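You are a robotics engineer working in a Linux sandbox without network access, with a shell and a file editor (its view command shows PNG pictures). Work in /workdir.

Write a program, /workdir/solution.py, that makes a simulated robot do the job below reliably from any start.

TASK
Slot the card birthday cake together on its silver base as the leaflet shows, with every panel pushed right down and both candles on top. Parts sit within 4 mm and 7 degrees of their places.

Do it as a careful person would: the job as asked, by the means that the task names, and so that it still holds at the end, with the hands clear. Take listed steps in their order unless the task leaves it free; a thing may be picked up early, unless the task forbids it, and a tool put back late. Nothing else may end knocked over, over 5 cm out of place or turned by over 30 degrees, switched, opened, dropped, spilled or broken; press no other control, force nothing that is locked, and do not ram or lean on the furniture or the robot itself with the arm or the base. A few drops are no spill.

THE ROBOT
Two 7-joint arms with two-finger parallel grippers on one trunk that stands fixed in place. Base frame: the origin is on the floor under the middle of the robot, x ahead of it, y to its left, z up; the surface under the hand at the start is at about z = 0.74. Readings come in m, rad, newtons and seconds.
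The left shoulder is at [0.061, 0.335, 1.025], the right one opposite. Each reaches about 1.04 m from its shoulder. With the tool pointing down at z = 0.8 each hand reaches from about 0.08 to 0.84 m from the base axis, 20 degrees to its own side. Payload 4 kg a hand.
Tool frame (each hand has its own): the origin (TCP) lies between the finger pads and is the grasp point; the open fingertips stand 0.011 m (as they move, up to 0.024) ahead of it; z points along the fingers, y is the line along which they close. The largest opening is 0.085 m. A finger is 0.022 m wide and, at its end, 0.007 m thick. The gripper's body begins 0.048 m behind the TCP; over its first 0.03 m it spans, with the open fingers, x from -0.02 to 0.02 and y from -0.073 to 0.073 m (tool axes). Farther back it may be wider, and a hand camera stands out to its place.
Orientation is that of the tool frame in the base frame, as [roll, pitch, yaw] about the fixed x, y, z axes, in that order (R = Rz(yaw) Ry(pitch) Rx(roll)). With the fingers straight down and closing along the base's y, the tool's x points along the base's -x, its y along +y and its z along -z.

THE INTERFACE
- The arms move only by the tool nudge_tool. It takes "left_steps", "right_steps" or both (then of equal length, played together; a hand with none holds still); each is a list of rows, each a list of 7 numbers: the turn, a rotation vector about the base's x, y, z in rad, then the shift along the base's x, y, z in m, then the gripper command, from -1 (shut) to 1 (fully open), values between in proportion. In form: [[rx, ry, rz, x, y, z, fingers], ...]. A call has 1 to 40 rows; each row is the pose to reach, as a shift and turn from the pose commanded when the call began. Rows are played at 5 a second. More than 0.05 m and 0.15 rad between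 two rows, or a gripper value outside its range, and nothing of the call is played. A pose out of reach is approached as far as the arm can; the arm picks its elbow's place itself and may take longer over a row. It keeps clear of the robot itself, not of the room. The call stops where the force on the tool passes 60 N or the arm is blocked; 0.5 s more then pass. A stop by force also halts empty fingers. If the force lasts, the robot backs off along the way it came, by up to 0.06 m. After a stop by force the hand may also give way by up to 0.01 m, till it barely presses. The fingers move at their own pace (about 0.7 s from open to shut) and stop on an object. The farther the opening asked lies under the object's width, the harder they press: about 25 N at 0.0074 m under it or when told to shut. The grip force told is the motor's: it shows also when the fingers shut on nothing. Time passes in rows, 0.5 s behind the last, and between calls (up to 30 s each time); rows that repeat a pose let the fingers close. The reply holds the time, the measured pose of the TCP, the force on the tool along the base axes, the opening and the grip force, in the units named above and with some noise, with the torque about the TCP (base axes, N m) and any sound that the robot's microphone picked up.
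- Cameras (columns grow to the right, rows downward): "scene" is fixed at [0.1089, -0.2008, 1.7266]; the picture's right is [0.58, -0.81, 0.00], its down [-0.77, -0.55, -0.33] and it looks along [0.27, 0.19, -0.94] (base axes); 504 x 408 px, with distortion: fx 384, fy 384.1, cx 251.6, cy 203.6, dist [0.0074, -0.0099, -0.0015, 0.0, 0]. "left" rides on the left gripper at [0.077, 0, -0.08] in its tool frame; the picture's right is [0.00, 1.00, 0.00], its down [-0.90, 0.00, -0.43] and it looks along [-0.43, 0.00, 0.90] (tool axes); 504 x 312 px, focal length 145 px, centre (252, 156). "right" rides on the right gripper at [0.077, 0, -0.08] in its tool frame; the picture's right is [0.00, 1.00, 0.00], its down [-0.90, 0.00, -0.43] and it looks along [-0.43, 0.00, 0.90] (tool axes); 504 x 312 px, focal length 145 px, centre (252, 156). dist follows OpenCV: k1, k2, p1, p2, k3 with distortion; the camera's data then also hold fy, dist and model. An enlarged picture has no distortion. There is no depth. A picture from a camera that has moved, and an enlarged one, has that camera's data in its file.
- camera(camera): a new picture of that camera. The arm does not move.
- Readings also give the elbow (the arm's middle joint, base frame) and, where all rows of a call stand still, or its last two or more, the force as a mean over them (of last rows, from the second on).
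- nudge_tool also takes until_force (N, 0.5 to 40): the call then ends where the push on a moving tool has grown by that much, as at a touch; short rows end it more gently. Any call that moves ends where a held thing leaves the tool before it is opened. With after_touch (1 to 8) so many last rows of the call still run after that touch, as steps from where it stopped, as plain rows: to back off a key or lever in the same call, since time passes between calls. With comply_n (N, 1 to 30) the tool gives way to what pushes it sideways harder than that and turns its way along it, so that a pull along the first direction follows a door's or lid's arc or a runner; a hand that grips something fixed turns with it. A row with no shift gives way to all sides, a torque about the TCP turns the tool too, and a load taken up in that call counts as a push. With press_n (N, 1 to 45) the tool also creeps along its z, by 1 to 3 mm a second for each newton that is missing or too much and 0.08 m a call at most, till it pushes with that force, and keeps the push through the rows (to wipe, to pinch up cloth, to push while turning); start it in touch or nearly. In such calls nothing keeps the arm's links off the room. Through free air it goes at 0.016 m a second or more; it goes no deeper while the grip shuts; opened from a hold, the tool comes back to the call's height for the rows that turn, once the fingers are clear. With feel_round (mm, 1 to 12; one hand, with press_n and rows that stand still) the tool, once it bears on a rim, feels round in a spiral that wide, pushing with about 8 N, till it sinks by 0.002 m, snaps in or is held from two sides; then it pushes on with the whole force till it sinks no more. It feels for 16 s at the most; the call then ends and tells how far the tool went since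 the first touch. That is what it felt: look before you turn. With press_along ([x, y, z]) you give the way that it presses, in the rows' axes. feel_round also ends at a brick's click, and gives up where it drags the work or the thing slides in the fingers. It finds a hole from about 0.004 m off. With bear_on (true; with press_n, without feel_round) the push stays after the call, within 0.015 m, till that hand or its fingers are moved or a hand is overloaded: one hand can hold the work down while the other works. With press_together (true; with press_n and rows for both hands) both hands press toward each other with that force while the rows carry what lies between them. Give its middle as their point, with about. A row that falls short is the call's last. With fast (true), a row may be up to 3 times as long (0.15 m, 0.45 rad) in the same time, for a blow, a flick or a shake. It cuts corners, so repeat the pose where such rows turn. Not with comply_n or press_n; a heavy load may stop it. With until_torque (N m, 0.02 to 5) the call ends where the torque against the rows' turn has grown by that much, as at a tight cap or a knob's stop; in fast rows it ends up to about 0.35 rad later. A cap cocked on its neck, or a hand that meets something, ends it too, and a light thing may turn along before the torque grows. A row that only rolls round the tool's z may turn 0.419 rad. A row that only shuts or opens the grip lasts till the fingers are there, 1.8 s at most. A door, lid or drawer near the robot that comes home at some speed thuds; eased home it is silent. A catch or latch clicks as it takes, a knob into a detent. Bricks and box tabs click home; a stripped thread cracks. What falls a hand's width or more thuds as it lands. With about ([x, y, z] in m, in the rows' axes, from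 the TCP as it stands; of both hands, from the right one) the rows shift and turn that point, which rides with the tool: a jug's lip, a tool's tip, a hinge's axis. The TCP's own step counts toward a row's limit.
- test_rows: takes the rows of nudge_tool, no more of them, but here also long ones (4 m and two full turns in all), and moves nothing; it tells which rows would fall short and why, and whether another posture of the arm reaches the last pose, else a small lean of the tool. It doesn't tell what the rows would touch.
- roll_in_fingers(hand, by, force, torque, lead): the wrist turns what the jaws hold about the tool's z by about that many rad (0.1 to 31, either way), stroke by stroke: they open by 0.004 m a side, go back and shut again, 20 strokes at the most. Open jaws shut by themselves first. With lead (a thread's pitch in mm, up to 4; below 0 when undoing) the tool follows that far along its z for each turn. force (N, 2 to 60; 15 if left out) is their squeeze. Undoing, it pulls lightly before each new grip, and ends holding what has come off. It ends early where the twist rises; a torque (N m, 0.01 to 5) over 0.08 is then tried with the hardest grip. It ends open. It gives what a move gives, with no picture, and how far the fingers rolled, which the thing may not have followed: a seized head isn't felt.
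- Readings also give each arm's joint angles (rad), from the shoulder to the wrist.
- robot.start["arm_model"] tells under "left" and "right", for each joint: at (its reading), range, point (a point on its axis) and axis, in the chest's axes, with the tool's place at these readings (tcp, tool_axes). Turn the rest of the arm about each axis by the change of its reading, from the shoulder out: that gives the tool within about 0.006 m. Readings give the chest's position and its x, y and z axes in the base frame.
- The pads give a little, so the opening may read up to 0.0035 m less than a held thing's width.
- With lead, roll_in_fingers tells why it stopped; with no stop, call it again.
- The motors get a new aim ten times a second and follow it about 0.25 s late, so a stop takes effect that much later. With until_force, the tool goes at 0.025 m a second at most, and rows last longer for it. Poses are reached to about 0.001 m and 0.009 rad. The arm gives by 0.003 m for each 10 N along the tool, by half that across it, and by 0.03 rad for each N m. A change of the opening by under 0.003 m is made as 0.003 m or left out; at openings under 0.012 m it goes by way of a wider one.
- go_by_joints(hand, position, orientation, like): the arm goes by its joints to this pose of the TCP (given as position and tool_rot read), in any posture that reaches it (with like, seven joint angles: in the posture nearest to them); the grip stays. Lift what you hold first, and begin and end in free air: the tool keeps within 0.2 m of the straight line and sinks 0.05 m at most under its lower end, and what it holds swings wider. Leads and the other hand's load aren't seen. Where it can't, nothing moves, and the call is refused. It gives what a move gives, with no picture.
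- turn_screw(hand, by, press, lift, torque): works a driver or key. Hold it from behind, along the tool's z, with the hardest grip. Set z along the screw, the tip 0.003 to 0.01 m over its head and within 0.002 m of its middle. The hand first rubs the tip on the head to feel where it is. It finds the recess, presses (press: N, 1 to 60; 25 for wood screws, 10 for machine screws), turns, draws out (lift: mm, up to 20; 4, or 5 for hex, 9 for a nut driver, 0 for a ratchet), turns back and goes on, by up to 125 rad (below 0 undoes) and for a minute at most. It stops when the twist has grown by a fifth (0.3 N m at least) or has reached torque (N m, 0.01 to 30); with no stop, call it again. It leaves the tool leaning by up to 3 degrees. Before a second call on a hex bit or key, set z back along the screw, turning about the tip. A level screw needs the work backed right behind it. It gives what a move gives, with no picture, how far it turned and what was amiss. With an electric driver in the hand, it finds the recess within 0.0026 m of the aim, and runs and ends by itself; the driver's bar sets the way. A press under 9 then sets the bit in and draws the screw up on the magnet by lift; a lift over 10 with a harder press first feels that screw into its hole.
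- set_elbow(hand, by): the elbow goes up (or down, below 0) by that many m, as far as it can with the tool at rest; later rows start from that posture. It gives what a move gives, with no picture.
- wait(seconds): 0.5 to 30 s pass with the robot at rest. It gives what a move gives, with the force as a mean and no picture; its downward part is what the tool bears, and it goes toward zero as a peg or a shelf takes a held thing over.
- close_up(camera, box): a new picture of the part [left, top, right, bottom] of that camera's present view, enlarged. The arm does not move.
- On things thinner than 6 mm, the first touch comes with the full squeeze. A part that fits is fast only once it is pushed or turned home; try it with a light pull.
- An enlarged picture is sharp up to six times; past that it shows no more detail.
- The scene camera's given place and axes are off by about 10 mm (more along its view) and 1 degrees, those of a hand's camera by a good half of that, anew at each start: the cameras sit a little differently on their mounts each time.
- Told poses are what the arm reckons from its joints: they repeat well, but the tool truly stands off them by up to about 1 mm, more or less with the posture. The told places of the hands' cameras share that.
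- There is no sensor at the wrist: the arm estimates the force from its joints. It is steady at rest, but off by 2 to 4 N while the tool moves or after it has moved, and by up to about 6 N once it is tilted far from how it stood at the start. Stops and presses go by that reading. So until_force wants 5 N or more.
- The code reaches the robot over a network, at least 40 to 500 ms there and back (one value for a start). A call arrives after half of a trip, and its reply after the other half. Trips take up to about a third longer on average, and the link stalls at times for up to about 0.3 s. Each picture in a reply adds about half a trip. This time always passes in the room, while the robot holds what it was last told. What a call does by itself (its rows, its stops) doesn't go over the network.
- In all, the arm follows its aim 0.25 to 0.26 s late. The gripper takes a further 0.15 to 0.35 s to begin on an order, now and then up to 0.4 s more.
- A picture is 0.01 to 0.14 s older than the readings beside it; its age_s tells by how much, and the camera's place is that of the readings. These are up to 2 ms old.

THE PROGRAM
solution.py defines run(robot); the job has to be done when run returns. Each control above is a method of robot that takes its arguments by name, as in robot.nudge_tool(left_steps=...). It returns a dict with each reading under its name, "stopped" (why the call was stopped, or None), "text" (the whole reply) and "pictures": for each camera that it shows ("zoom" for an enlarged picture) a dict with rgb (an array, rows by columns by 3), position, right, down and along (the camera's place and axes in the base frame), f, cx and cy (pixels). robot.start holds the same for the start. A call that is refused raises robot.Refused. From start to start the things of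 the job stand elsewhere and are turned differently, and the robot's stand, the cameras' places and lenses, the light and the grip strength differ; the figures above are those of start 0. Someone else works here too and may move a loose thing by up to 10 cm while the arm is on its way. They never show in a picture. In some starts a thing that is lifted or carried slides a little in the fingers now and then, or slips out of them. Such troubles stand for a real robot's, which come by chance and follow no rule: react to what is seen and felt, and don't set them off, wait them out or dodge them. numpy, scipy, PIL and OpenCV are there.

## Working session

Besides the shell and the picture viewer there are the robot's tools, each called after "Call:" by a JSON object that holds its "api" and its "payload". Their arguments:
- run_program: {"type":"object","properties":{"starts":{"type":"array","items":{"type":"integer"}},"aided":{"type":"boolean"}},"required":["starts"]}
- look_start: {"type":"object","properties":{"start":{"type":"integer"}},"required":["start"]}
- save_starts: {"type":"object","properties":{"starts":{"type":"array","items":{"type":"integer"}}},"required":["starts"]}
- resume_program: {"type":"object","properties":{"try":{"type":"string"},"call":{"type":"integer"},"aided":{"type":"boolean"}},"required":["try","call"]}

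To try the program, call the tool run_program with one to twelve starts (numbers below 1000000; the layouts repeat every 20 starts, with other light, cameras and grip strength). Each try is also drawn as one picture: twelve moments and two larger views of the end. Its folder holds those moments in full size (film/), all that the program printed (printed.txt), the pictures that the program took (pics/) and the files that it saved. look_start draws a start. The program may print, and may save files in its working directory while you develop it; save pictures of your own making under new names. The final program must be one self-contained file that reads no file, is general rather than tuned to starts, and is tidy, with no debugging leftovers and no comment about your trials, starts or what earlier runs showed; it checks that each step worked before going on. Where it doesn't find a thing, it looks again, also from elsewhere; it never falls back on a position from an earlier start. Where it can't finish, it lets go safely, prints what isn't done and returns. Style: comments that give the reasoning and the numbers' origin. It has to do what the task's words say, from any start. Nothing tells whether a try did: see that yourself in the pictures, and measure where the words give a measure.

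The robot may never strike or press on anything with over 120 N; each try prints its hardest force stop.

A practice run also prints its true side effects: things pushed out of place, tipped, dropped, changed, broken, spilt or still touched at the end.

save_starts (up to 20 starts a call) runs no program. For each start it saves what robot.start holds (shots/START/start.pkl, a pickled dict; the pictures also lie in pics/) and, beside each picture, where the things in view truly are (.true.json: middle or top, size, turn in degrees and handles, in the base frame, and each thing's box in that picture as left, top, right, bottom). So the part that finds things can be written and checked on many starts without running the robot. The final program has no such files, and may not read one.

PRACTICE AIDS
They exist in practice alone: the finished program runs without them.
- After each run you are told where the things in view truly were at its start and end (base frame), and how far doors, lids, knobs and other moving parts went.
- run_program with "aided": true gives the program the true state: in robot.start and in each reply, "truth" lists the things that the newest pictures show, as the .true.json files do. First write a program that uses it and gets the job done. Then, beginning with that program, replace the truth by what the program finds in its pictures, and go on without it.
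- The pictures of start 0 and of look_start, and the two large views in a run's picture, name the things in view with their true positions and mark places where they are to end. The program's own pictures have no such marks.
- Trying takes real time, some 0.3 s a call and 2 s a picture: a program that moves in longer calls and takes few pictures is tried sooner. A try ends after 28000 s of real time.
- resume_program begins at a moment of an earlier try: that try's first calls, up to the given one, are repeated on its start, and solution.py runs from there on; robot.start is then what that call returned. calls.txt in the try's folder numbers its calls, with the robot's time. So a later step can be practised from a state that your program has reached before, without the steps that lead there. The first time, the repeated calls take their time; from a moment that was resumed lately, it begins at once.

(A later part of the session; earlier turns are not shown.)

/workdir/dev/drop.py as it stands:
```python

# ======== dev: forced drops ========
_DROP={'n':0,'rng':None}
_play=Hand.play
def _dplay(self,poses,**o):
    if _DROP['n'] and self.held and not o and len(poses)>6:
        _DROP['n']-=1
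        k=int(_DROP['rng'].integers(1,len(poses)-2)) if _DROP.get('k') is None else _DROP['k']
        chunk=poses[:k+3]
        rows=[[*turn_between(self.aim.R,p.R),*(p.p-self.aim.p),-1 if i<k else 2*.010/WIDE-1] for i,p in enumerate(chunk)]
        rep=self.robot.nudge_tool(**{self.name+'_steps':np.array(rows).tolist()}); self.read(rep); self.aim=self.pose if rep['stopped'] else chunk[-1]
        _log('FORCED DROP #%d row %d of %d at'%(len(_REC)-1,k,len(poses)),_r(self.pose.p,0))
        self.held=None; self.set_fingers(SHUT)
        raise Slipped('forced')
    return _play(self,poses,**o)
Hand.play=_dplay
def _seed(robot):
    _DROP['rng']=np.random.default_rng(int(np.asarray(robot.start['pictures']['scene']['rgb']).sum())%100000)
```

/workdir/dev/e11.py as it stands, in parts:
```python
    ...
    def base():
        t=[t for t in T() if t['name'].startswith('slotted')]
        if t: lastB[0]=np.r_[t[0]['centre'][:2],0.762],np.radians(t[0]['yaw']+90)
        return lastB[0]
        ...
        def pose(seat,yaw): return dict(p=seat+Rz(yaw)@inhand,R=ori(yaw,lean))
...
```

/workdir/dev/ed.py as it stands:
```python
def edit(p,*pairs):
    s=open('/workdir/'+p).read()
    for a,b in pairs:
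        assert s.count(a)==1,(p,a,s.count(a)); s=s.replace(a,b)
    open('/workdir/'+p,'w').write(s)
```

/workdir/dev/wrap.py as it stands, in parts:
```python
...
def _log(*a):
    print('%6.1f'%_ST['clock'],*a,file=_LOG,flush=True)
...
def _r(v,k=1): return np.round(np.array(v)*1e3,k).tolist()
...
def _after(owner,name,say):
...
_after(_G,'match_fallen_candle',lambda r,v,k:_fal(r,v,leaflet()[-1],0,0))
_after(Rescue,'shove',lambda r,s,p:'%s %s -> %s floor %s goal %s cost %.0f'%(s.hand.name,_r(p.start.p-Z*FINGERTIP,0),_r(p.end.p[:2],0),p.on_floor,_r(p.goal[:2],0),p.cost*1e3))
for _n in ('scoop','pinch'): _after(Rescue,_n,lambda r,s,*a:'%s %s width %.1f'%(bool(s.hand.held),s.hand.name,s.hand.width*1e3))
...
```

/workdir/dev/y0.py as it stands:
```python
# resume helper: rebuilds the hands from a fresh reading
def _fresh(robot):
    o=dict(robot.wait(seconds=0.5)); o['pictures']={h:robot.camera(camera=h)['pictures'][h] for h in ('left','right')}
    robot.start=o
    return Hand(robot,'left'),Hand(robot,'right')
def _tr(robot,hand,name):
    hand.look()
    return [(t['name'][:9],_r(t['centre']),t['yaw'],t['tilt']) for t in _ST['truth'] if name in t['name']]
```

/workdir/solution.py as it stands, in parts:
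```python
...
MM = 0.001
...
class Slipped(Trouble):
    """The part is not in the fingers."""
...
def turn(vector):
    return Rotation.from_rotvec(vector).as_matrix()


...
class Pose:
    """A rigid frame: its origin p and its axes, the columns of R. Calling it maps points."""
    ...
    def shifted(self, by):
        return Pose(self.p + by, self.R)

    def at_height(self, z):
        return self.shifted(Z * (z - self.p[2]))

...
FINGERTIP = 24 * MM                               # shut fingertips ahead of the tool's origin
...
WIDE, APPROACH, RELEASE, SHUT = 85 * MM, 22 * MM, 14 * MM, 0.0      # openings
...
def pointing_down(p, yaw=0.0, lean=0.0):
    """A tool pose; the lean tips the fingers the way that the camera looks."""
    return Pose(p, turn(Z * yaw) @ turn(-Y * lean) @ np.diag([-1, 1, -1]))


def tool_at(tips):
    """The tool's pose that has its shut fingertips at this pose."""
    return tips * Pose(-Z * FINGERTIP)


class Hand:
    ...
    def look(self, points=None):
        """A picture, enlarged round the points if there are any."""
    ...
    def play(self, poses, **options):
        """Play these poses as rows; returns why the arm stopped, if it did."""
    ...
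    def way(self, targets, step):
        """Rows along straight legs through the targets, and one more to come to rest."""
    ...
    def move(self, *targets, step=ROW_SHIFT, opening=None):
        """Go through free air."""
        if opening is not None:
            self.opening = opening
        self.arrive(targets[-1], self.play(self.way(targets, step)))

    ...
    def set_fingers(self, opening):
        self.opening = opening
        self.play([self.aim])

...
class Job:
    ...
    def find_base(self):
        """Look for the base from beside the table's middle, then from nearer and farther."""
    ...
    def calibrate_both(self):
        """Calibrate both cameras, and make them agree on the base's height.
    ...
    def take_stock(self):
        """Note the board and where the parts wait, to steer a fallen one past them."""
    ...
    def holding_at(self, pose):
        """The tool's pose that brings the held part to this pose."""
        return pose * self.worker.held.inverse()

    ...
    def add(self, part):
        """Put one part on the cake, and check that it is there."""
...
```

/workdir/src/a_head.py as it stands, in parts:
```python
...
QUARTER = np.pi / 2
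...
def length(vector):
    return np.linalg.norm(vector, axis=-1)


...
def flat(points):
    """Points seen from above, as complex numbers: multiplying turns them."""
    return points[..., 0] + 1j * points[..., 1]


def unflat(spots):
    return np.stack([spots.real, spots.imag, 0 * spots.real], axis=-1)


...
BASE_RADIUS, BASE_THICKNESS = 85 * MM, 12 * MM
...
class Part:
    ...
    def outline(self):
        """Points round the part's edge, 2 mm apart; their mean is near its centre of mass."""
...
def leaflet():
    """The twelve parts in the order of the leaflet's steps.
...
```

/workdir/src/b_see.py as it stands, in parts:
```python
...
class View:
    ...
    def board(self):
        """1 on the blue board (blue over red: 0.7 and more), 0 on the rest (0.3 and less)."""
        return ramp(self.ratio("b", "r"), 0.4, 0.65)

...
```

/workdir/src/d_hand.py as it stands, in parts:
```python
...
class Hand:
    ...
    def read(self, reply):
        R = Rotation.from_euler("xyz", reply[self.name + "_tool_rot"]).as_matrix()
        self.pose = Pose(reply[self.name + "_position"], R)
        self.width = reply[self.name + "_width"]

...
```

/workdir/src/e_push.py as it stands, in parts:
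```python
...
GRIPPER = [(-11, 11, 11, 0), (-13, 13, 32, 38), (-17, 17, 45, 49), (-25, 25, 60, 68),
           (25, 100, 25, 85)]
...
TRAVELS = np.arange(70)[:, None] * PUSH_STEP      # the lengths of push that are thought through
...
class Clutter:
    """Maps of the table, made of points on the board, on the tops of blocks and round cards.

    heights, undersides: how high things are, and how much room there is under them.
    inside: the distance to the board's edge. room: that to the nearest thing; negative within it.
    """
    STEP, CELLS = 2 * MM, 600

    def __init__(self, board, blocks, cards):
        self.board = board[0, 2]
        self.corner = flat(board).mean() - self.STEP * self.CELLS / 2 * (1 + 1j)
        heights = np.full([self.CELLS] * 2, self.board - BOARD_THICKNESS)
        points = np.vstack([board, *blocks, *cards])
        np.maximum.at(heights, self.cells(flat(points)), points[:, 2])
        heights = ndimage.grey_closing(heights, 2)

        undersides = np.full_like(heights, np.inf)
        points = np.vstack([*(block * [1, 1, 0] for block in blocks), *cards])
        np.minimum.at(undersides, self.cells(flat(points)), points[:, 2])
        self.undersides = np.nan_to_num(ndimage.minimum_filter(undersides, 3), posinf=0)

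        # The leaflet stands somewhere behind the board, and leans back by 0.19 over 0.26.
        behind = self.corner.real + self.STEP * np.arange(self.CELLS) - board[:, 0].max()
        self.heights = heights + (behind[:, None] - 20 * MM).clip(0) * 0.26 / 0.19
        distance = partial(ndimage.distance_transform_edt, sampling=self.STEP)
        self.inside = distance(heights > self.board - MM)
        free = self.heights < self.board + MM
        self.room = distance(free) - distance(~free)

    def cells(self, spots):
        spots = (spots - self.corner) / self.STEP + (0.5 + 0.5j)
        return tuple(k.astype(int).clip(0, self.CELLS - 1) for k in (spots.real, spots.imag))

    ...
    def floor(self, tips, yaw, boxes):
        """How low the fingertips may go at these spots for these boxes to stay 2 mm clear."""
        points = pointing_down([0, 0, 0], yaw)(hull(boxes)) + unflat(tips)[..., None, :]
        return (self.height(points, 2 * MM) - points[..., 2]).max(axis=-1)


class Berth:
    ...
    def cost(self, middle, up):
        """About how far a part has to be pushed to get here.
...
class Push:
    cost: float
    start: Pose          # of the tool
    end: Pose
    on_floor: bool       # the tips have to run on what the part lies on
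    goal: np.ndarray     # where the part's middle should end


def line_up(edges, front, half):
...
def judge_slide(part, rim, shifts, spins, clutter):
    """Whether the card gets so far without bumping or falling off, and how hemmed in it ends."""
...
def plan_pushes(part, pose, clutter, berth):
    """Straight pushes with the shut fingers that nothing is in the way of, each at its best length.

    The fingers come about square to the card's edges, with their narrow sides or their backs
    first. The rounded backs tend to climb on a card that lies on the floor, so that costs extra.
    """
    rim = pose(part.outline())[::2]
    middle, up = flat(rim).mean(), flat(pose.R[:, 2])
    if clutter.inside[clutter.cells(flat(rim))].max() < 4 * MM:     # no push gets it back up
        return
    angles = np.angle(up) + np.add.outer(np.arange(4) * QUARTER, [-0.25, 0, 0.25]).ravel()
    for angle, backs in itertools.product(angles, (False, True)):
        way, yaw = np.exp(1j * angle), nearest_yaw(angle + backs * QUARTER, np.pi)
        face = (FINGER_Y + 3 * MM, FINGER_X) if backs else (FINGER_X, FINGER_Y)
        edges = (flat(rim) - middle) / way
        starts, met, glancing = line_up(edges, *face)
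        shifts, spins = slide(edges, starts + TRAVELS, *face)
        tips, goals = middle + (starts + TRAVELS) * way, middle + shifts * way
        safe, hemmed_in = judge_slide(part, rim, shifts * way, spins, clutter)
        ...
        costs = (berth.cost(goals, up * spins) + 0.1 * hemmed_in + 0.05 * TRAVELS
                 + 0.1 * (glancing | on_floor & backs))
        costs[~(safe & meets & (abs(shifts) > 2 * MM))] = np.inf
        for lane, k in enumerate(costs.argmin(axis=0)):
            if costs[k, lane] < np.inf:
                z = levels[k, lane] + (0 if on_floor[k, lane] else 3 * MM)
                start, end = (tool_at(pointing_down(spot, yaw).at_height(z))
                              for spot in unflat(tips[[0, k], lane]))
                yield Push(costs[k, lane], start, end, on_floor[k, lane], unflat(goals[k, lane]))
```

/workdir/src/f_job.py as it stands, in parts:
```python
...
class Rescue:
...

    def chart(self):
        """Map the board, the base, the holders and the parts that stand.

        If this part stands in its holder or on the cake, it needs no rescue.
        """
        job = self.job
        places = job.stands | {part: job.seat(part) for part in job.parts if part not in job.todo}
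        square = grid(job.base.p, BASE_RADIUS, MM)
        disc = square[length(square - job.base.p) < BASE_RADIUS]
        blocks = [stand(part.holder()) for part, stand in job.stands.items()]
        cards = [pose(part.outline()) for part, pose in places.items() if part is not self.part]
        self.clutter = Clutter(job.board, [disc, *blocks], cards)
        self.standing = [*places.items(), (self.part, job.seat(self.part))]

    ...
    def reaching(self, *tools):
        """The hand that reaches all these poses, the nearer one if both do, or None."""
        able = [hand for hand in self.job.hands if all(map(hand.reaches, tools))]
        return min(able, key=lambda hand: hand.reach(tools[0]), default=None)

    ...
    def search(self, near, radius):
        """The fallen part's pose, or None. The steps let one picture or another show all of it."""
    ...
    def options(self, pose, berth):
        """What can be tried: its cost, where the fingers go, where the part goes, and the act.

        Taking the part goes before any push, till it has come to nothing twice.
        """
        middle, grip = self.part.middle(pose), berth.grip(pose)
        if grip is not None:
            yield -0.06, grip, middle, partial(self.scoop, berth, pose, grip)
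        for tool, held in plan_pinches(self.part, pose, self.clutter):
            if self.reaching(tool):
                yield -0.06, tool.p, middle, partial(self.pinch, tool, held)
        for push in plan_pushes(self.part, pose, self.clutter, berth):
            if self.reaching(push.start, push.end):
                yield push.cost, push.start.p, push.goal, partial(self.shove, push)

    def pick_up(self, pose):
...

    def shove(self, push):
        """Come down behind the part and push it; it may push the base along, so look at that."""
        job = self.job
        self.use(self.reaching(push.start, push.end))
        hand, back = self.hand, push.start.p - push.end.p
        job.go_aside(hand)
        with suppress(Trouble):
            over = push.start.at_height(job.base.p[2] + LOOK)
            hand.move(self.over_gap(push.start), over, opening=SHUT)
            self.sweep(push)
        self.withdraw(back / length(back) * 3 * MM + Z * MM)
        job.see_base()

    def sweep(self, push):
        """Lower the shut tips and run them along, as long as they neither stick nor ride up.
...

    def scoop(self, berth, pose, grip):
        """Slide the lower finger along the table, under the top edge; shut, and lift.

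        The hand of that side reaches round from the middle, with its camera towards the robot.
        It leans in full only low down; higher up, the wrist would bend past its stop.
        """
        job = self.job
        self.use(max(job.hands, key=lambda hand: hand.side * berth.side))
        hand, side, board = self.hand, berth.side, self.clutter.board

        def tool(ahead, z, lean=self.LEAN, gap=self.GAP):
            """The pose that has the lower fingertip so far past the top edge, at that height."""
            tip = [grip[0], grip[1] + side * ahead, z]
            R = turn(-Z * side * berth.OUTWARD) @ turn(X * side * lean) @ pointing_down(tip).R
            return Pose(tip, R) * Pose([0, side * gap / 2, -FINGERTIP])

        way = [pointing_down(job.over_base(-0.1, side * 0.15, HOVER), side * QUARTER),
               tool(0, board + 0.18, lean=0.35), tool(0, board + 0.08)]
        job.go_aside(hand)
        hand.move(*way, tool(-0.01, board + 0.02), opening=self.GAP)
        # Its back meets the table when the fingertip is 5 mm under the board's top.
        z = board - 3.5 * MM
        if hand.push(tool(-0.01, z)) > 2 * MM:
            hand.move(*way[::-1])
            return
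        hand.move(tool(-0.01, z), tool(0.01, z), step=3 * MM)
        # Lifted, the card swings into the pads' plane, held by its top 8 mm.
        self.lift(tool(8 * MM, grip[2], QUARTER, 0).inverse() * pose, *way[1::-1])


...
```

```bash
cd /workdir; cat > dev/t53.py <<'EOF'
import glob,re,numpy as np
for f in sorted(glob.glob('runs/*/log.txt')):
    run=f.split('/')[1]
    if int(run[:3])<26 or int(run[:3])==66: continue
    L=open(f).read().split('\n')
    fm=[l for l in L if 'fit_mount' in l and 'base [' in l]
    if len(fm)<2: continue
    b=np.array([float(x) for x in re.search(r'base \[([^,]*),([^,]*),',fm[0]).groups()])
    part=None;t0=0;k=0;forced=-99
    for i,l in enumerate(L):
        w=l.split()
        if ' take ' in l: part=' '.join(w[3:5]); t0=float(w[0]); k+=1; rg=''
        if ' regrip ' in l: t0=float(w[0]); rg='(regrip)'
        if ' scoop True' in l or ' pinch True' in l: t0=float(w[0]); rg='(scooped)'
        if 'FORCED' in l: forced=float(w[0])
        if 'slipped out' in l and float(w[0])-forced>15:
            nx=[m for m in L[i:i+60] if 'match_fallen' in m and ' at [' in m][:1]
            s=''
            if nx:
                p=[float(x) for x in re.search(r'at \[(.*?)\]',nx[0]).group(1).split(',')]
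                s='%s %s'%(np.round(np.array(p[:2])-b).astype(int),re.search(r'up .*? tilt \d+',nx[0]).group(0))
            rest=L[i:]; j=next((n for n,m in enumerate(rest) if re.search(r'#\d+ add ',m)),None)
            print(run,k,part,rg,'+%.1fs'%(float(w[0])-t0),s,'OK %d shoves'%sum(' shove ' in m for m in rest[:j]) if j else 'FAIL')
EOF
python dev/t53.py
```

```text
027_start28 2 medium pink  +2.5s  FAIL
028_start102 11 candle True  +1.5s  OK 0 shoves
028_start105 1 tall pink  +2.6s  FAIL
028_start106 12 candle True  +1.4s  OK 0 shoves
028_start110 2 medium pink  +1.8s  OK 0 shoves
040_start7 2 medium pink  +1.7s [ 24 289] up 179 tilt 88 FAIL
040_start7 2 medium pink  +347.8s [-174  170] up -109 tilt 90 FAIL
040_start7 2 medium pink  +379.3s [-176  172] up -106 tilt 90 FAIL
040_start7 2 medium pink  +435.1s [-20 118] up -89 tilt 80 FAIL
040_start7 2 medium pink  +545.3s [-164  149] up -103 tilt 90 FAIL
040_start7 2 medium pink  +577.0s [-164  149] up -103 tilt 90 FAIL
040_start7 2 medium pink  +610.6s [-162  149] up -103 tilt 90 FAIL
040_start7 2 medium pink  +642.1s  FAIL
042_start1 3 medium pink  +277.7s [-167  157] up -102 tilt 90 OK 0 shoves
042_start4 1 tall pink  +215.1s [-171  154] up -104 tilt 90 FAIL
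042_start4 1 tall pink  +245.6s [-173  159] up -101 tilt 90 FAIL
042_start7 3 medium pink  +296.3s [-172  154] up -96 tilt 90 FAIL
042_start7 3 medium pink  +345.6s [-172  157] up -105 tilt 90 FAIL
042_start7 3 medium pink  +462.9s [-176  162] up -99 tilt 90 FAIL
042_start7 3 medium pink  +493.4s [-180  165] up -100 tilt 90 FAIL
042_start7 3 medium pink  +544.5s [-176  169] up -104 tilt 90 FAIL
042_start7 3 medium pink  +595.1s [-174  174] up -103 tilt 90 FAIL
042_start7 3 medium pink  +625.3s [-178  178] up -100 tilt 90 FAIL
042_start7 3 medium pink  +655.6s [-178  177] up -100 tilt 90 FAIL
043_start12 6 low pink  +1.6s [-55 289] up -0 tilt 104 OK 6 shoves
045_start14 2 medium pink (scooped) +18.1s [-18 140] up -89 tilt 82 OK 3 shoves
045_start14 4 low pink (scooped) +2.1s [-54 176] up 16 tilt 84 OK 4 shoves
047_start26 2 medium pink  +2.5s [ 71 178] up 0 tilt 90 OK 15 shoves
047_start26 2 medium pink (scooped) +20.8s [-21 116] up -90 tilt 80 OK 3 shoves
048_start21 8 medium cream  +1.3s  OK 0 shoves
051_start40 7 medium cream  +2.4s [   6 -201] up -146 tilt 88 OK 12 shoves
051_start40 7 medium cream (regrip) +1.3s  OK 0 shoves
052_start55 7 medium cream (scooped) +2.5s [  4 -84] up 79 tilt 20 OK 0 shoves
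052_start55 9 low cream (regrip) +1.6s [-22 165] up -86 tilt 2 OK 0 shoves
052_start59 3 medium pink  +2.7s [-66  63] up -177 tilt 98 OK 4 shoves
053_start61 11 candle None  +1.8s  FAIL
057_start64 3 medium pink  +1.5s [-52 290] up -180 tilt 62 OK 6 shoves
063_start310 1 tall pink  +2.9s [-25  65] up -180 tilt 90 OK 12 shoves
063_start310 1 tall pink  +233.5s [-147  149] up -173 tilt 92 OK 5 shoves
063_start312 10 low cream  +1.4s [-120 -290] up 0 tilt 122 OK 6 shoves
064_start316 2 medium pink  +1.3s  OK 0 shoves
064_start316 8 medium cream  +1.6s  OK 15 shoves
064_start316 9 medium cream  +1.7s [  57 -285] up -0 tilt 88 OK 15 shoves
065_start405 1 tall pink  +1.5s [ 60 290] up -180 tilt 46 OK 0 shoves
065_start406 4 low pink  +1.3s  OK 0 shoves
065_start406 8 medium cream  +1.5s  OK 0 shoves
065_start407 3 medium pink  +1.5s [-54 290] up -171 tilt 62 OK 5 shoves
065_start408 1 tall pink  +1.5s [134 292] up -0 tilt 104 FAIL
```

```bash
cd /workdir; grep -n "match_fallen" runs/047_start26/log.txt | head -3; cat > dev/y1.py <<'EOF'
def _run(robot):
    L,R=_fresh(robot)
    print(_tr(robot,L,'tall pink'),_tr(robot,L,'board'))
    def push(a,b,z,yaw=np.pi):
        t=tool_at(pointing_down([*a,z],yaw))
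        L.move(t.at_height(0.87),t.shifted(Z*0.025),opening=SHUT)
        print('down',L.push(t))
        L.push(Pose([*b,t.p[2]],t.R))
        o=_ST['last']; print('end',_r(L.pose.p-Z*FINGERTIP),o['left_ft_force'])
        L.move(L.aim.shifted(X*0.003),L.aim.at_height(0.87)); print(_tr(robot,L,'tall pink'))
    def drag(a,b,d):
        t=tool_at(pointing_down([*a,0.75],np.pi))
        L.move(t.at_height(0.87),t.shifted(Z*0.03),opening=SHUT)
        L.play(L.way([t.shifted(-Z*0.01)],5*MM),until_force=5)
        z=L.pose.p[2]-d
        L.play(L.way([t.at_height(z),Pose([*b,z],t.R)],5*MM))
        o=_ST['last']; print('drag end',_r(L.pose.p-Z*FINGERTIP),o['left_ft_force'])
        L.move(L.aim.at_height(0.87)); print(_tr(robot,L,'tall pink'))
    push((0.724,0.372),(0.690,0.372),0.7507)
    c=[t for t in _ST['truth'] if 'tall pink' in t['name']][0]
    push((0.726,0.245),(0.680,0.245),0.7507)
    push((0.680,0.405),(0.680,0.26),0.7507,1.5*np.pi-np.pi)
    c=[t for t in _ST['truth'] if 'tall pink' in t['name']][0]['centre']
    drag((c[0]-0.01,c[1]),(c[0]-0.05,c[1]),0.001)
EOF
cat src/*.py dev/wrap.py dev/y0.py dev/y1.py > solution.py
```

```text
53: 145.9 #72 match_fallen at [537.0, 143.0, 752.0] up 0 tilt 90 score 0.89 err [1.4, -0.0, 0.9] tyaw -90.0 ttilt 90 
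62: 168.4 #82 match_fallen at [519.0, 144.0, 753.0] up -13 tilt 88 score 0.89 err [1.8, 0.4, 1.6] tyaw -103.0 ttilt 90 
74: 196.2 #95 match_fallen at [474.0, 156.0, 752.0] up -57 tilt 90 score 0.89 err [1.2, -0.0, 1.2] tyaw -147.0 ttilt 90 
```

Call:
{"api": "resume_program", "payload": {"try": "065_start408", "call": 47, "aided": true}}

```text
start 408: the program ran to its end; ended at 135 s after 25 calls; force stops 0; side effects: none; picture: runs/067_start408/film.png
truly, at the start (base frame, m): low pink card panel middle [0.428, 0.305, 0.771], turned -90.0 degrees; medium pink card panel middle [0.597, 0.305, 0.785], turned -90.0 degrees; tall pink card panel middle [0.653, 0.305, 0.798], turned -90.0 degrees; medium pink card panel middle [0.541, 0.305, 0.785], turned -90.0 degrees; low pink card panel middle [0.484, 0.305, 0.771], turned -90.0 degrees; low cream card panel middle [0.484, -0.275, 0.767], turned -90.0 degrees; medium cream card panel middle [0.54, -0.275, 0.781], turned -90.0 degrees; tall cream card panel middle [0.652, -0.275, 0.794], turned -90.0 degrees; medium cream card panel middle [0.596, -0.275, 0.781], turned -90.0 degrees; low cream card panel middle [0.428, -0.275, 0.767], turned -90.0 degrees; card candle middle [0.425, 0.055, 0.777], turned -90.0 degrees; card candle middle [0.425, -0.025, 0.777], turned -90.0 degrees; slotted silver base middle [0.565, 0.015, 0.756], turned -90.0 degrees; blue project board middle [0.54, 0.015, 0.751], turned -90.0 degrees; birthday cake leaflet middle [0.817, 0.012, 0.873], turned -90.0 degrees
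truly, at the end (base frame, m): low pink card panel middle [0.428, 0.305, 0.771], turned -90.0 degrees; medium pink card panel middle [0.596, 0.305, 0.785], turned -90.0 degrees; tall pink card panel middle [0.713, 0.251, 0.75], turned -4.0 degrees; medium pink card panel middle [0.54, 0.305, 0.785], turned -90.0 degrees; low pink card panel middle [0.484, 0.305, 0.771], turned -90.0 degrees; low cream card panel middle [0.484, -0.275, 0.767], turned -90.0 degrees; medium cream card panel middle [0.54, -0.275, 0.781], turned -90.0 degrees; tall cream card panel middle [0.652, -0.275, 0.794], turned -90.0 degrees; medium cream card panel middle [0.596, -0.275, 0.781], turned -90.0 degrees; low cream card panel middle [0.428, -0.275, 0.767], turned -90.0 degrees; card candle middle [0.425, 0.055, 0.777], turned -90.0 degrees; card candle middle [0.425, -0.025, 0.777], turned -90.0 degrees; slotted silver base middle [0.565, 0.015, 0.756], turned -90.0 degrees; birthday cake leaflet middle [0.836, -0.008, 0.873], turned -94.0 degrees; blue project board middle [0.54, 0.015, 0.751], turned -90.0 degrees
[('tall pink', [705.0, 307.0, 753.0], -90.0, 104)] [('blue proj', [540.0, 15.0, 751.0], -90.0, 0)]
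down 9.999999999998899e-05
end [693.7, 375.7, 752.6] [2.5, 5.4, -0.5]
[('tall pink', [714.0, 322.0, 752.0], -61.0, 98)]
down -0.00010000000000010001
end [680.5, 244.9, 751.1] [-1.5, 1.4, -1.9]
[('tall pink', [714.0, 322.0, 752.0], -61.0, 98)]
down -0.000500000000000056
end [679.5, 259.7, 750.7] [-3.7, 1.3, -1.1]
[('tall pink', [734.0, 250.0, 749.0], -6.0, 90)]
drag end [684.1, 249.3, 752.4] [-0.5, 2.4, 3.2]
[('tall pink', [713.0, 251.0, 750.0], -4.0, 90)]
```

```bash
cd /workdir; cat > dev/y1.py <<'EOF'
def _run(robot):
    L,R=_fresh(robot)
    def card():
        L.look()
        return min([t for t in _ST['truth'] if 'medium pink' in t['name']],key=lambda t:t['centre'][2])
    def drag(way,d,step=5*MM,yaw=np.pi,lean=0,opening=SHUT,travel=0.04):
        t0=card(); c=np.array(t0['centre']); way=np.array([*way,0.])
        t=tool_at(pointing_down(c-way*0.01,yaw,lean))
        L.move(t.shifted(Z*0.03),opening=opening)
        L.play(L.way([t.shifted(-Z*0.01)],5*MM),until_force=5)
        z0=L.pose.p[2]-t.p[2]
        a=t.at_height(L.pose.p[2]-d)
        s=L.play(L.way([a,a.shifted(way*travel)],step))
        o=_ST['last']; e=L.pose.p-a.p
        L.move(L.aim.shifted(Z*0.05)); t1=card()
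        print('way',way[:2],'d',d,'step',step,'yaw %.1f'%yaw,'lean',lean,'open',opening,'| z0 %.1f'%(z0*1e3),s,'finger',_r(e),'F',o['left_ft_force'],'card',_r(np.array(t1['centre'])-c),t1['yaw']-t0['yaw'])
    print(card())
    drag((-1,0),0)
    drag((-1,0),0.001)
    drag((-1,0),0.003)
    drag((1,0),0.001,step=2*MM)
    drag((1,0),0.001,step=15*MM)
    drag((-1,0),0.001,yaw=1.5*np.pi)
    drag((-1,0),0.001,opening=0.03)
    drag((1,0),0.001,lean=0.3)
    drag((-1,0),0.001,lean=0.3)
    drag((1,0),-0.0005)
EOF
cat src/*.py dev/wrap.py dev/y0.py dev/y1.py > solution.py
```

```text
(no output)
```

Call:
{"api": "resume_program", "payload": {"try": "047_start26", "call": 72, "aided": true}}

```text
start 26: the program ran to its end; ended at 240 s after 64 calls; force stops 0; side effects: none; picture: runs/068_start26/film.png
truly, at the start (base frame, m): low pink card panel middle [0.328, 0.255, 0.771], turned -90.0 degrees; medium pink card panel middle [0.497, 0.255, 0.785], turned -90.0 degrees; tall pink card panel middle [0.553, 0.255, 0.798], turned -90.0 degrees; medium pink card panel middle [0.441, 0.255, 0.785], turned -90.0 degrees; low pink card panel middle [0.384, 0.255, 0.771], turned -90.0 degrees; low cream card panel middle [0.384, -0.325, 0.767], turned -90.0 degrees; medium cream card panel middle [0.44, -0.325, 0.781], turned -90.0 degrees; tall cream card panel middle [0.552, -0.325, 0.794], turned -90.0 degrees; medium cream card panel middle [0.496, -0.325, 0.781], turned -90.0 degrees; low cream card panel middle [0.328, -0.325, 0.767], turned -90.0 degrees; card candle middle [0.325, 0.005, 0.777], turned -90.0 degrees; card candle middle [0.325, -0.075, 0.777], turned -90.0 degrees; slotted silver base middle [0.465, -0.035,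 0.756], turned -90.0 degrees; birthday cake leaflet middle [0.732, -0.032, 0.873], turned -87.0 degrees; blue project board middle [0.44, -0.035, 0.751], turned -90.0 degrees
truly, at the end (base frame, m): low pink card panel middle [0.328, 0.255, 0.771], turned -90.0 degrees; medium pink card panel middle [0.482, 0.139, 0.751], turned -92.0 degrees; tall pink card panel middle [0.465, -0.035, 0.801], turned -90.0 degrees; medium pink card panel middle [0.44, 0.255, 0.785], turned -90.0 degrees; low pink card panel middle [0.384, 0.255, 0.771], turned -90.0 degrees; low cream card panel middle [0.384, -0.325, 0.767], turned -90.0 degrees; medium cream card panel middle [0.44, -0.325, 0.781], turned -90.0 degrees; tall cream card panel middle [0.552, -0.325, 0.794], turned -90.0 degrees; medium cream card panel middle [0.496, -0.325, 0.781], turned -90.0 degrees; low cream card panel middle [0.328, -0.325, 0.767], turned -90.0 degrees; card candle middle [0.325, 0.005, 0.777], turned -90.0 degrees; card candle middle [0.325, -0.075, 0.777], turned -90.0 degrees; slotted silver base middle [0.465, -0.035, 0.756], turned -90.0 degrees; blue project board middle [0.44, -0.035, 0.751], turned -90.0 degrees; birthday cake leaflet middle [0.732, -0.032, 0.873], turned -87.0 degrees
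{'name': 'medium pink card panel', 'centre': [0.537, 0.143, 0.751], 'size': [0.135, 0.002, 0.071], 'yaw': -90.0, 'tilt': 90, 'foot_top_z': [0.75, 0.752]}
way [-1.  0.] d 0 step 0.005 yaw 3.1 lean 0 open 0.0 | z0 1.4 None finger [-39.9, -1.1, -0.1] F [0.7, 1.8, 3.1] card [-2.0, 0.0, 0.0] 0.0
way [-1.  0.] d 0.001 step 0.005 yaw 3.1 lean 0 open 0.0 | z0 1.3 None finger [-40.1, 0.1, 1.0] F [1.4, 1.2, 5.2] card [-16.0, -1.0, 0.0] 0.0
way [-1.  0.] d 0.003 step 0.005 yaw 3.1 lean 0 open 0.0 | z0 1.2 None finger [-38.7, 0.2, 2.8] F [3.8, 1.4, 6.4] card [-28.0, 0.0, 0.0] 0.0
way [1. 0.] d 0.001 step 0.002 yaw 3.1 lean 0 open 0.0 | z0 1.2 None finger [40.1, -0.6, 1.0] F [0.4, 0.5, 6.7] card [21.0, -1.0, 0.0] 0.0
way [1. 0.] d 0.001 step 0.015 yaw 3.1 lean 0 open 0.0 | z0 1.2 None finger [39.4, 0.4, 0.8] F [-0.4, 0.6, 5.5] card [11.0, 0.0, 0.0] 0.0
way [-1.  0.] d 0.001 step 0.005 yaw 4.7 lean 0 open 0.0 | z0 1.2 None finger [-39.7, -0.1, 0.9] F [3.2, 0.7, 4.8] card [-20.0, 0.0, 0.0] -1.0
way [-1.  0.] d 0.001 step 0.005 yaw 3.1 lean 0 open 0.03 | z0 0.9 None finger [-39.6, 0.1, 0.9] F [0.6, 2.7, 2.5] card [-17.0, -1.0, 0.0] 0.0
way [1. 0.] d 0.001 step 0.005 yaw 3.1 lean 0.3 open 0.0 | z0 4.5 None finger [40.4, -0.4, 0.8] F [-2.1, 0.1, 5.7] card [19.0, 0.0, 0.0] 0.0
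way [-1.  0.] d 0.001 step 0.005 yaw 3.1 lean 0.3 open 0.0 | z0 4.4 None finger [-39.7, -0.2, 1.0] F [2.0, 1.7, 3.8] card [-23.0, -1.0, 0.0] -1.0
way [1. 0.] d -0.0005 step 0.005 yaw 3.1 lean 0 open 0.0 | z0 1.3 None finger [39.3, 0.8, -0.2] F [0.3, 0.5, 2.7] card [0.0, 0.0, 0.0] 0.0
```

```bash
cd /workdir; cat > dev/y1.py <<'EOF'
def _run(robot):
    L,R=_fresh(robot)
    def card():
        L.look()
        return min([t for t in _ST['truth'] if 'medium pink' in t['name']],key=lambda t:t['centre'][2])
    def drag(way,d,yaw=np.pi,travel=0.06,uf=10,off=(0,0),pn=None):
        t0=card(); c=np.array(t0['centre']); way=np.array([*way,0.])
        t=tool_at(pointing_down(c+[*off,0],yaw))
        L.move(t.shifted(Z*0.03),opening=SHUT)
        L.push(t.shifted(-Z*0.006))
        z0=L.pose.p[2]-t.p[2]
        a=t.at_height(L.pose.p[2]-d)
        L.play([a]); F0=_ST['last']['left_ft_force']
        if pn: s=L.play(L.way([a.shifted(way*travel)],5*MM),until_force=uf,press_n=pn)
        else: s=L.play(L.way([a.shifted(way*travel)],5*MM),until_force=uf)
        o=_ST['last']; e=L.pose.p-a.p
        L.play(L.way([L.aim.shifted(Z*0.05)],.02)); dr=L.pose.p-L.aim.p; L.aim=L.pose; t1=card()
        print('way',way[:2],'d',d,'yaw %.1f'%yaw,'off',off,'pn',pn,'| z0 %.1f'%(z0*1e3),s and s[:50],'finger',_r(e),'F',F0,o['left_ft_force'],'card',_r(np.array(t1['centre'])-c),t1['yaw']-t0['yaw'],'drift',_r(dr))
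    drag((-1,0),0.003)
    drag((-1,0),0.005)
    drag((1,0),0.004)
    drag((1,0),0.006,uf=20)
    drag((-1,0),0.004,yaw=1.5*np.pi)
    drag((-1,0),0.004,off=(-0.015,0.045))
    drag((1,0),0.003,pn=10,uf=20)
    drag((0,1),0.003,pn=10,uf=20,travel=0.02)
    drag((1,0),0.004,pn=15,uf=20,travel=0.04)
EOF
cat src/*.py dev/wrap.py dev/y0.py dev/y1.py > solution.py
```

```text
(no output)
```

Call:
{"api": "resume_program", "payload": {"try": "047_start26", "call": 72, "aided": true}}

```text
start 26: the program ran to its end; ended at 232 s after 66 calls; force stops 0; side effects: none; picture: runs/069_start26/film.png
truly, at the start (base frame, m): low pink card panel middle [0.328, 0.255, 0.771], turned -90.0 degrees; medium pink card panel middle [0.497, 0.255, 0.785], turned -90.0 degrees; tall pink card panel middle [0.553, 0.255, 0.798], turned -90.0 degrees; medium pink card panel middle [0.441, 0.255, 0.785], turned -90.0 degrees; low pink card panel middle [0.384, 0.255, 0.771], turned -90.0 degrees; low cream card panel middle [0.384, -0.325, 0.767], turned -90.0 degrees; medium cream card panel middle [0.44, -0.325, 0.781], turned -90.0 degrees; tall cream card panel middle [0.552, -0.325, 0.794], turned -90.0 degrees; medium cream card panel middle [0.496, -0.325, 0.781], turned -90.0 degrees; low cream card panel middle [0.328, -0.325, 0.767], turned -90.0 degrees; card candle middle [0.325, 0.005, 0.777], turned -90.0 degrees; card candle middle [0.325, -0.075, 0.777], turned -90.0 degrees; slotted silver base middle [0.465, -0.035, 0.756], turned -90.0 degrees; birthday cake leaflet middle [0.732, -0.032, 0.873], turned -87.0 degrees; blue project board middle [0.44, -0.035, 0.751], turned -90.0 degrees
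truly, at the end (base frame, m): low pink card panel middle [0.328, 0.255, 0.771], turned -90.0 degrees; medium pink card panel middle [0.591, 0.145, 0.751], turned -87.0 degrees; tall pink card panel middle [0.465, -0.035, 0.801], turned -90.0 degrees; medium pink card panel middle [0.441, 0.255, 0.785], turned -90.0 degrees; low pink card panel middle [0.384, 0.255, 0.771], turned -90.0 degrees; low cream card panel middle [0.384, -0.325, 0.767], turned -90.0 degrees; medium cream card panel middle [0.44, -0.325, 0.781], turned -90.0 degrees; tall cream card panel middle [0.552, -0.325, 0.794], turned -90.0 degrees; medium cream card panel middle [0.496, -0.325, 0.781], turned -90.0 degrees; low cream card panel middle [0.328, -0.325, 0.767], turned -90.0 degrees; card candle middle [0.325, 0.005, 0.777], turned -90.0 degrees; card candle middle [0.325, -0.075, 0.777], turned -90.0 degrees; birthday cake leaflet middle [0.732, -0.032, 0.873], turned -87.0 degrees; slotted silver base middle [0.465, -0.035, 0.756], turned -90.0 degrees; blue project board middle [0.44, -0.035, 0.751], turned -90.0 degrees
way [-1.  0.] d 0.003 yaw 3.1 off (0, 0) pn None | z0 1.3 stopped in row 5 (left hand): the force on the too finger [-10.7, 0.6, 3.0] F [-1.3, 1.3, 7.2] [0.3, -0.5, 3.4] card [-9.0, 0.0, 0.0] 0.0 drift [0.6, 0.2, 0.0]
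way [-1.  0.] d 0.005 yaw 3.1 off (0, 0) pn None | z0 1.0 stopped in row 3 (left hand): the force on the too finger [-2.1, -0.2, 5.4] F [-1.8, 1.6, 11.7] [0.9, 0.9, 3.1] card [-6.0, 0.0, 0.0] 0.0 drift [0.0, 0.0, -0.3]
way [1. 0.] d 0.004 yaw 3.1 off (0, 0) pn None | z0 1.1 stopped in row 4 (left hand): the force on the too finger [7.5, -1.6, 4.1] F [-2.0, 2.1, 9.8] [0.8, 1.8, 3.8] card [9.0, -2.0, 0.0] 0.0 drift [0.6, 0.7, 0.1]
way [1. 0.] d 0.006 yaw 3.1 off (0, 0) pn None | z0 1.4 stopped in row 4 (left hand): the force on the too finger [10.2, -0.7, 5.8] F [-4.1, 2.0, 12.0] [0.4, -1.4, 4.8] card [13.0, 0.0, 0.0] 0.0 drift [0.0, -0.2, -0.1]
way [-1.  0.] d 0.004 yaw 4.7 off (0, 0) pn None | z0 1.1 stopped in row 5 (left hand): the force on the too finger [-11.6, -1.2, 4.1] F [-0.9, 2.4, 9.2] [1.8, 0.4, 1.4] card [-13.0, -1.0, 0.0] 1.0 drift [0.7, 0.2, 0.1]
way [-1.  0.] d 0.004 yaw 3.1 off (-0.015, 0.045) pn None | z0 1.1 stopped in row 4 (left hand): the force on the too finger [-7.5, -0.1, 4.1] F [-2.2, 2.2, 11.8] [0.6, 1.5, 3.3] card [-10.0, 0.0, 0.0] 1.0 drift [-0.5, 0.1, 0.3]
way [1. 0.] d 0.003 yaw 3.1 off (0, 0) pn 10 | z0 1.4 None finger [59.7, -1.3, 2.7] F [-0.2, 0.2, 6.9] [-4.7, 1.3, 8.6] card [47.0, -2.0, 0.0] 0.0 drift [0.4, 0.6, -0.8]
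way [0. 1.] d 0.003 yaw 3.1 off (0, 0) pn 10 | z0 1.2 None finger [0.9, 16.9, 2.8] F [-0.2, 2.7, 8.0] [0.3, -0.9, 9.2] card [1.0, 10.0, 0.0] 0.0 drift [0.6, 0.0, -1.3]
way [1. 0.] d 0.004 yaw 3.1 off (0, 0) pn 15 | z0 1.4 stopped in row 7 (left hand): the force on the too finger [21.7, -2.7, 4.0] F [-0.2, 1.6, 10.7] [1.9, 2.2, 3.2] card [22.0, -3.0, 0.0] 1.0 drift [0.5, 0.5, -0.2]
```

```bash
cd /workdir; cp -r src old/src_v11; PYTHONPATH=dev python - <<'EOF'
from ed import edit
edit('src/e_push.py',
("""    inside: the distance to the board's edge. room: that to the nearest thing; negative within it.
    \"\"\"
    STEP, CELLS = 2 * MM, 600

    def __init__(self, board, blocks, cards):
""","""    inside: the distance to the board's edge. room: that to the nearest thing; negative within it.
    The leaflet is mapped only if the fallen part's points are given.
    \"\"\"
    STEP, CELLS = 2 * MM, 600

    def __init__(self, board, blocks, cards, fallen=None):
"""),
("""        # The leaflet stands somewhere behind the board, and leans back by 0.19 over 0.26.
        behind = self.corner.real + self.STEP * np.arange(self.CELLS) - board[:, 0].max()
        self.heights = heights + (behind[:, None] - 20 * MM).clip(0) * 0.26 / 0.19
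""","""        self.heights = heights if fallen is None else heights + self.leaflet(board, fallen)
"""),
("""    def cells(self, spots):
""","""    def leaflet(self, board, fallen):
        \"\"\"How high the leaflet may be, which leans back by 0.19 over 0.26.

        Its foot may be anywhere from 20 mm behind the board on, but not where the part lies.
        \"\"\"
        foot = np.full(self.CELLS, board[:, 0].max() + 20 * MM)
        np.maximum.at(foot, self.cells(flat(fallen))[1], fallen[:, 0])
        ahead = self.corner.real + self.STEP * np.arange(self.CELLS)
        return (ahead[:, None] - ndimage.maximum_filter(foot, 3)).clip(0) * 0.26 / 0.19

    def cells(self, spots):
"""),
("""    middle, up = flat(rim).mean(), flat(pose.R[:, 2])
    if clutter.inside[clutter.cells(flat(rim))].max() < 4 * MM:     # no push gets it back up
        return
""","""    middle, up = flat(rim).mean(), flat(pose.R[:, 2])
"""),
("""                yield Push(costs[k, lane], start, end, on_floor[k, lane], unflat(goals[k, lane]))
""","""                yield Push(costs[k, lane], start, end, unflat(goals[k, lane]), on_floor[k, lane])


def plan_drags(part, pose, clutter, berth):
    \"\"\"Strokes with the shut tips bearing on a part that lies low, each at its best length.

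    They need no room behind the part. It follows by three quarters of the way, without turning.
    The tips may ride over what it rests on, but would tip it off at the board's edge.
    \"\"\"
    rim = pose(part.outline())[::2]
    middle, top = rim.mean(axis=0), rim[:, 2].max()
    if top > clutter.board + 0.03 or abs(pose.R[2, 1]) < np.cos(0.4):
        return
    strokes = TRAVELS[:40] * np.exp(1j * np.arange(16) * QUARTER / 4)
    shifts = 0.75 * strokes
    goals = flat(middle) + shifts
    safe, hemmed_in = judge_slide(part, rim, shifts, np.ones_like(shifts), clutter)
    # A push is gentler, so it is preferred where it does about as much.
    costs = berth.cost(goals, flat(pose.R[:, 2])) + 0.1 * hemmed_in + 0.05 * abs(strokes) + 0.02
    for along, yaw in itertools.product((0, -0.3, 0.3), np.array([2, 1, 3]) * QUARTER):
        spot = middle + pose.R[:, 0] * along * part.width
        tips = flat(spot) + strokes
        inside = clutter.inside[clutter.cells(tips)]
        free = ((clutter.floor(tips, yaw, GRIPPER[:1]) < top + 4 * MM)
                & (clutter.floor(tips, yaw, GRIPPER[1:]) < spot[2])
                & (inside >= inside[0].clip(max=15 * MM)))
        able = np.logical_and.accumulate(safe & free) & (abs(shifts) > 4 * MM)
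        for way, k in enumerate(np.where(able, costs, np.inf).argmin(axis=0)):
            if able[k, way]:
                start = tool_at(pointing_down(spot, yaw))
                end = start.shifted(unflat(strokes[k, way]))
                yield Push(costs[k, way], start, end, unflat(goals[k, way]))
"""),
("""    on_floor: bool       # the tips have to run on what the part lies on
    goal: np.ndarray     # where the part's middle should end
""","""    goal: np.ndarray     # where the part's middle should end
    on_floor: bool = False                        # the tips run on what the part lies on
"""))
edit('src/f_job.py',
("""    def chart(self):
        \"\"\"Map the board, the base, the holders and the parts that stand.
""","""    def chart(self, fallen=None):
        \"\"\"Map the board, the base, the holders and the parts that stand.
"""),
("Clutter(job.board, [disc, *blocks], cards)","Clutter(job.board, [disc, *blocks], cards, fallen)"),
("""        middle, grip = self.part.middle(pose), berth.grip(pose)
        if grip is not None:
""","""        rim = pose(self.part.outline())
        self.chart(rim)
        if self.clutter.inside[self.clutter.cells(flat(rim))].max() < 4 * MM:
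            return                                # nothing gets it back up onto the board
        middle, grip = rim.mean(axis=0), berth.grip(pose)
        if grip is not None:
"""),
("""        for push in plan_pushes(self.part, pose, self.clutter, berth):
            if self.reaching(push.start, push.end):
                yield push.cost, push.start.p, push.goal, partial(self.shove, push)
""","""        plans = [(plan_pushes, self.sweep)]
        if abs(flat(rim - self.job.base.p)).min() > BASE_RADIUS - 3 * MM:   # or that comes along
            plans.append((plan_drags, self.drag))
        for plan, stroke in plans:
            for push in plan(self.part, pose, self.clutter, berth):
                if self.reaching(push.start, push.end):
                    yield push.cost, push.start.p, push.goal, partial(self.shove, push, stroke)
"""),
("""    def shove(self, push):
        \"\"\"Come down behind the part and push it; it may push the base along, so look at that.\"\"\"
""","""    def shove(self, push, stroke):
        \"\"\"Come over the part and make the stroke; it may push the base along, so look at that.\"\"\"
"""),
("            self.sweep(push)\n","            stroke(push)\n"),
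("""    def scoop(self, berth, pose, grip):
""","""    def drag(self, push):
        \"\"\"Bear on the part with 9 N, which is 3 mm of the arm's give, and draw it along.\"\"\"
        hand = self.hand
        if 0 < hand.push(push.start.shifted(-Z * 8 * MM)) < 18 * MM:    # it is where it was seen
            z = hand.pose.p[2] - 3 * MM
            hand.play([push.start.at_height(z)])
            hand.play(hand.way([push.end.at_height(z)], 5 * MM), press_n=9, until_force=25)
            hand.play(hand.way([hand.aim.shifted(Z * 0.015)], 5 * MM))
            hand.aim = hand.pose                  # the press has made the commanded pose creep

    def scoop(self, berth, pose, grip):
"""))
edit('dev/wrap.py',
("_after(Rescue,'shove',lambda r,s,p:'%s %s -> %s floor %s goal %s cost %.0f'%(s.hand.name,","_after(Rescue,'shove',lambda r,s,p,k:'%s %s -> %s floor %s goal %s cost %.0f'%(s.hand.name+' '+k.__name__,"))
EOF
cat dev/x9.py | head -70; cat dev/x13.py | head -50
```

```text
# make the pink panels lean in their slots
def _tip(job,part,s):
    hand=job.worker; seat=job.seat(part)
    def T(y,z): return seat*pointing_down([15*MM,y,z])*Pose(-Z*FINGERTIP)
    h=part.height-6*MM; y0=-s*14*MM; y1=-s*(8*MM-0.062*h)
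    hand.move(T(y0,.16),opening=SHUT); hand.move(T(y0,h+.01)); hand.push(T(y0,h)); hand.push(T(y1,h),T(y1,h)); hand.push(T(y0,h)); hand.move(T(y0,.16))
_add=Job.add
def _dadd(job,part):
    if part is job.parts[7]: raise Trouble('panels done')
    if part.name=='tall cream panel':
        for k in (1,2,0): _tip(job,job.parts[k],_DROP['rng'].choice([-1,1]))
        job.go_aside(job.worker); job.robot.camera(camera='scene')
    _log('LEANS',[(t['name'][:6],round(t['centre'][0]*1e3),t['tilt']) for t in _ST['truth'] if 'pink' in t['name'] or 'slotted' in t['name']]) if part.colour=='cream' else 0
    _add(job,part)
Job.add=_dadd
_lower=Job.lower
def _dlower(job,part):
    if part.colour=='cream': _log('LEANS',[(t['name'][:6],round(t['centre'][0]*1e3),t['tilt']) for t in _ST['truth'] if 'pink' in t['name'] or 'slotted' in t['name']])
    return _lower(job,part)
Job.lower=_dlower
_run2=run
def run(robot):
    _seed(robot); _run2(robot)
# candles only: drop, rescue, check the hold, again
def _dput(job,part):
    rng=_DROP['rng']
    if _DROP['left']:
        _DROP['left']-=1; _DROP['n']=1; _DROP['k']=int(rng.choice([1,1,2,2,3,4,5,6,7]))
        job.carry(part,job.seat(part))
    job.inspect(part); _log('HOLD',_r(job.worker.held.p),np.degrees(turn_between(np.diag([-1,1,-1]),job.worker.held.R)).round())
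    raise KeyboardInterrupt
Job.put_in=_dput
def _ddo(job):
    job.find_base(); job.calibrate(job.worker); job.go_aside(job.worker); job.calibrate(job.watcher); job.take_stock()
    job.todo=job.parts[10:]+job.parts[:10]
    if _DROP['rng'].random()<.5: job.hands.reverse()
    for n in range(2):
        part=job.todo[0]; _DROP['left']=1
        try: job.add(part)
        except KeyboardInterrupt: _log('#0 add candle')
        # park it far away
        hand=job.worker; spot=upright(job.over_base(.1,hand.side*.19,-BASE_THICKNESS),hand.neutral)
        job.carry(part,spot); hand.push(job.holding_at(spot.shifted(Z*.002))); job.let_go(); job.go_aside(hand)
        _PARKED.append((part,spot)); job.todo=job.todo[1:]+[part]
    job.todo=[]
_PARKED=[]
_survey=survey
def survey(view,base,part): return [g for g in _survey(view,base,part) if part.tiers or all(length(g.p-s.p)>.07 for _,s in _PARKED)]
_mfc=match_fallen_candle
def match_fallen_candle(views,standing):
    r=_mfc(views,standing+_PARKED)
    if r and any(length(r.p-s.p)<.03 for _,s in _PARKED): r=_mfc(views,standing+_PARKED+[(_PARKED[0][0],r)])
    return r
Job.do=_ddo
Job.empty_slots=lambda j: np.array([])
align_base=lambda v,b: b
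_run2=run
def run(robot):
    _seed(robot); _run2(robot)
```

```bash
cd /workdir; cat > dev/x21.py <<'EOF'
# the tall panels are toppled over the board's far edge
_put=Job.put_in
def _dput(job,part):
    rng=_DROP['rng']; hand=job.worker
    if _DROP['left']:
        _DROP['left']=0
        now=hand.aim*hand.held; up=now.shifted(Z*rng.uniform(.012,.035))
        out=Pose(up.p+X*rng.uniform(.002,.012),turn(Y*rng.uniform(.05,.2))@up.R)
        hand.move(job.holding_at(up),job.holding_at(out)); hand.held=None
        hand.move(hand.aim.shifted(Z*.06),opening=12*MM,step=.015)
        _log('FORCED DROP #%d'%(len(_REC)-1),_r(out.p-now.p,0)); hand.set_fingers(SHUT)
        raise Slipped('forced')
    if part.colour=='pink': return _put(job,part)
    raise KeyboardInterrupt
Job.put_in=_dput
def _ddo(job):
    job.find_base(); job.calibrate_both(); job.take_stock()
    _DROP['left']=1
    try: job.add(job.parts[0])
    except Trouble as t: print('pink',t)
    job.todo=job.parts[5:6]+job.parts[1:5]+job.parts[6:]
    _DROP['left']=1
    try: job.add(job.parts[5])
    except KeyboardInterrupt: _log('#0 add cream')
Job.do=_ddo
_run2=run
def run(robot):
    _seed(robot); _run2(robot)
EOF
cat src/*.py dev/wrap.py dev/drop.py dev/x21.py > solution.py; python -c "import ast;ast.parse(open('solution.py').read())"
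```

```text
(no output)
```

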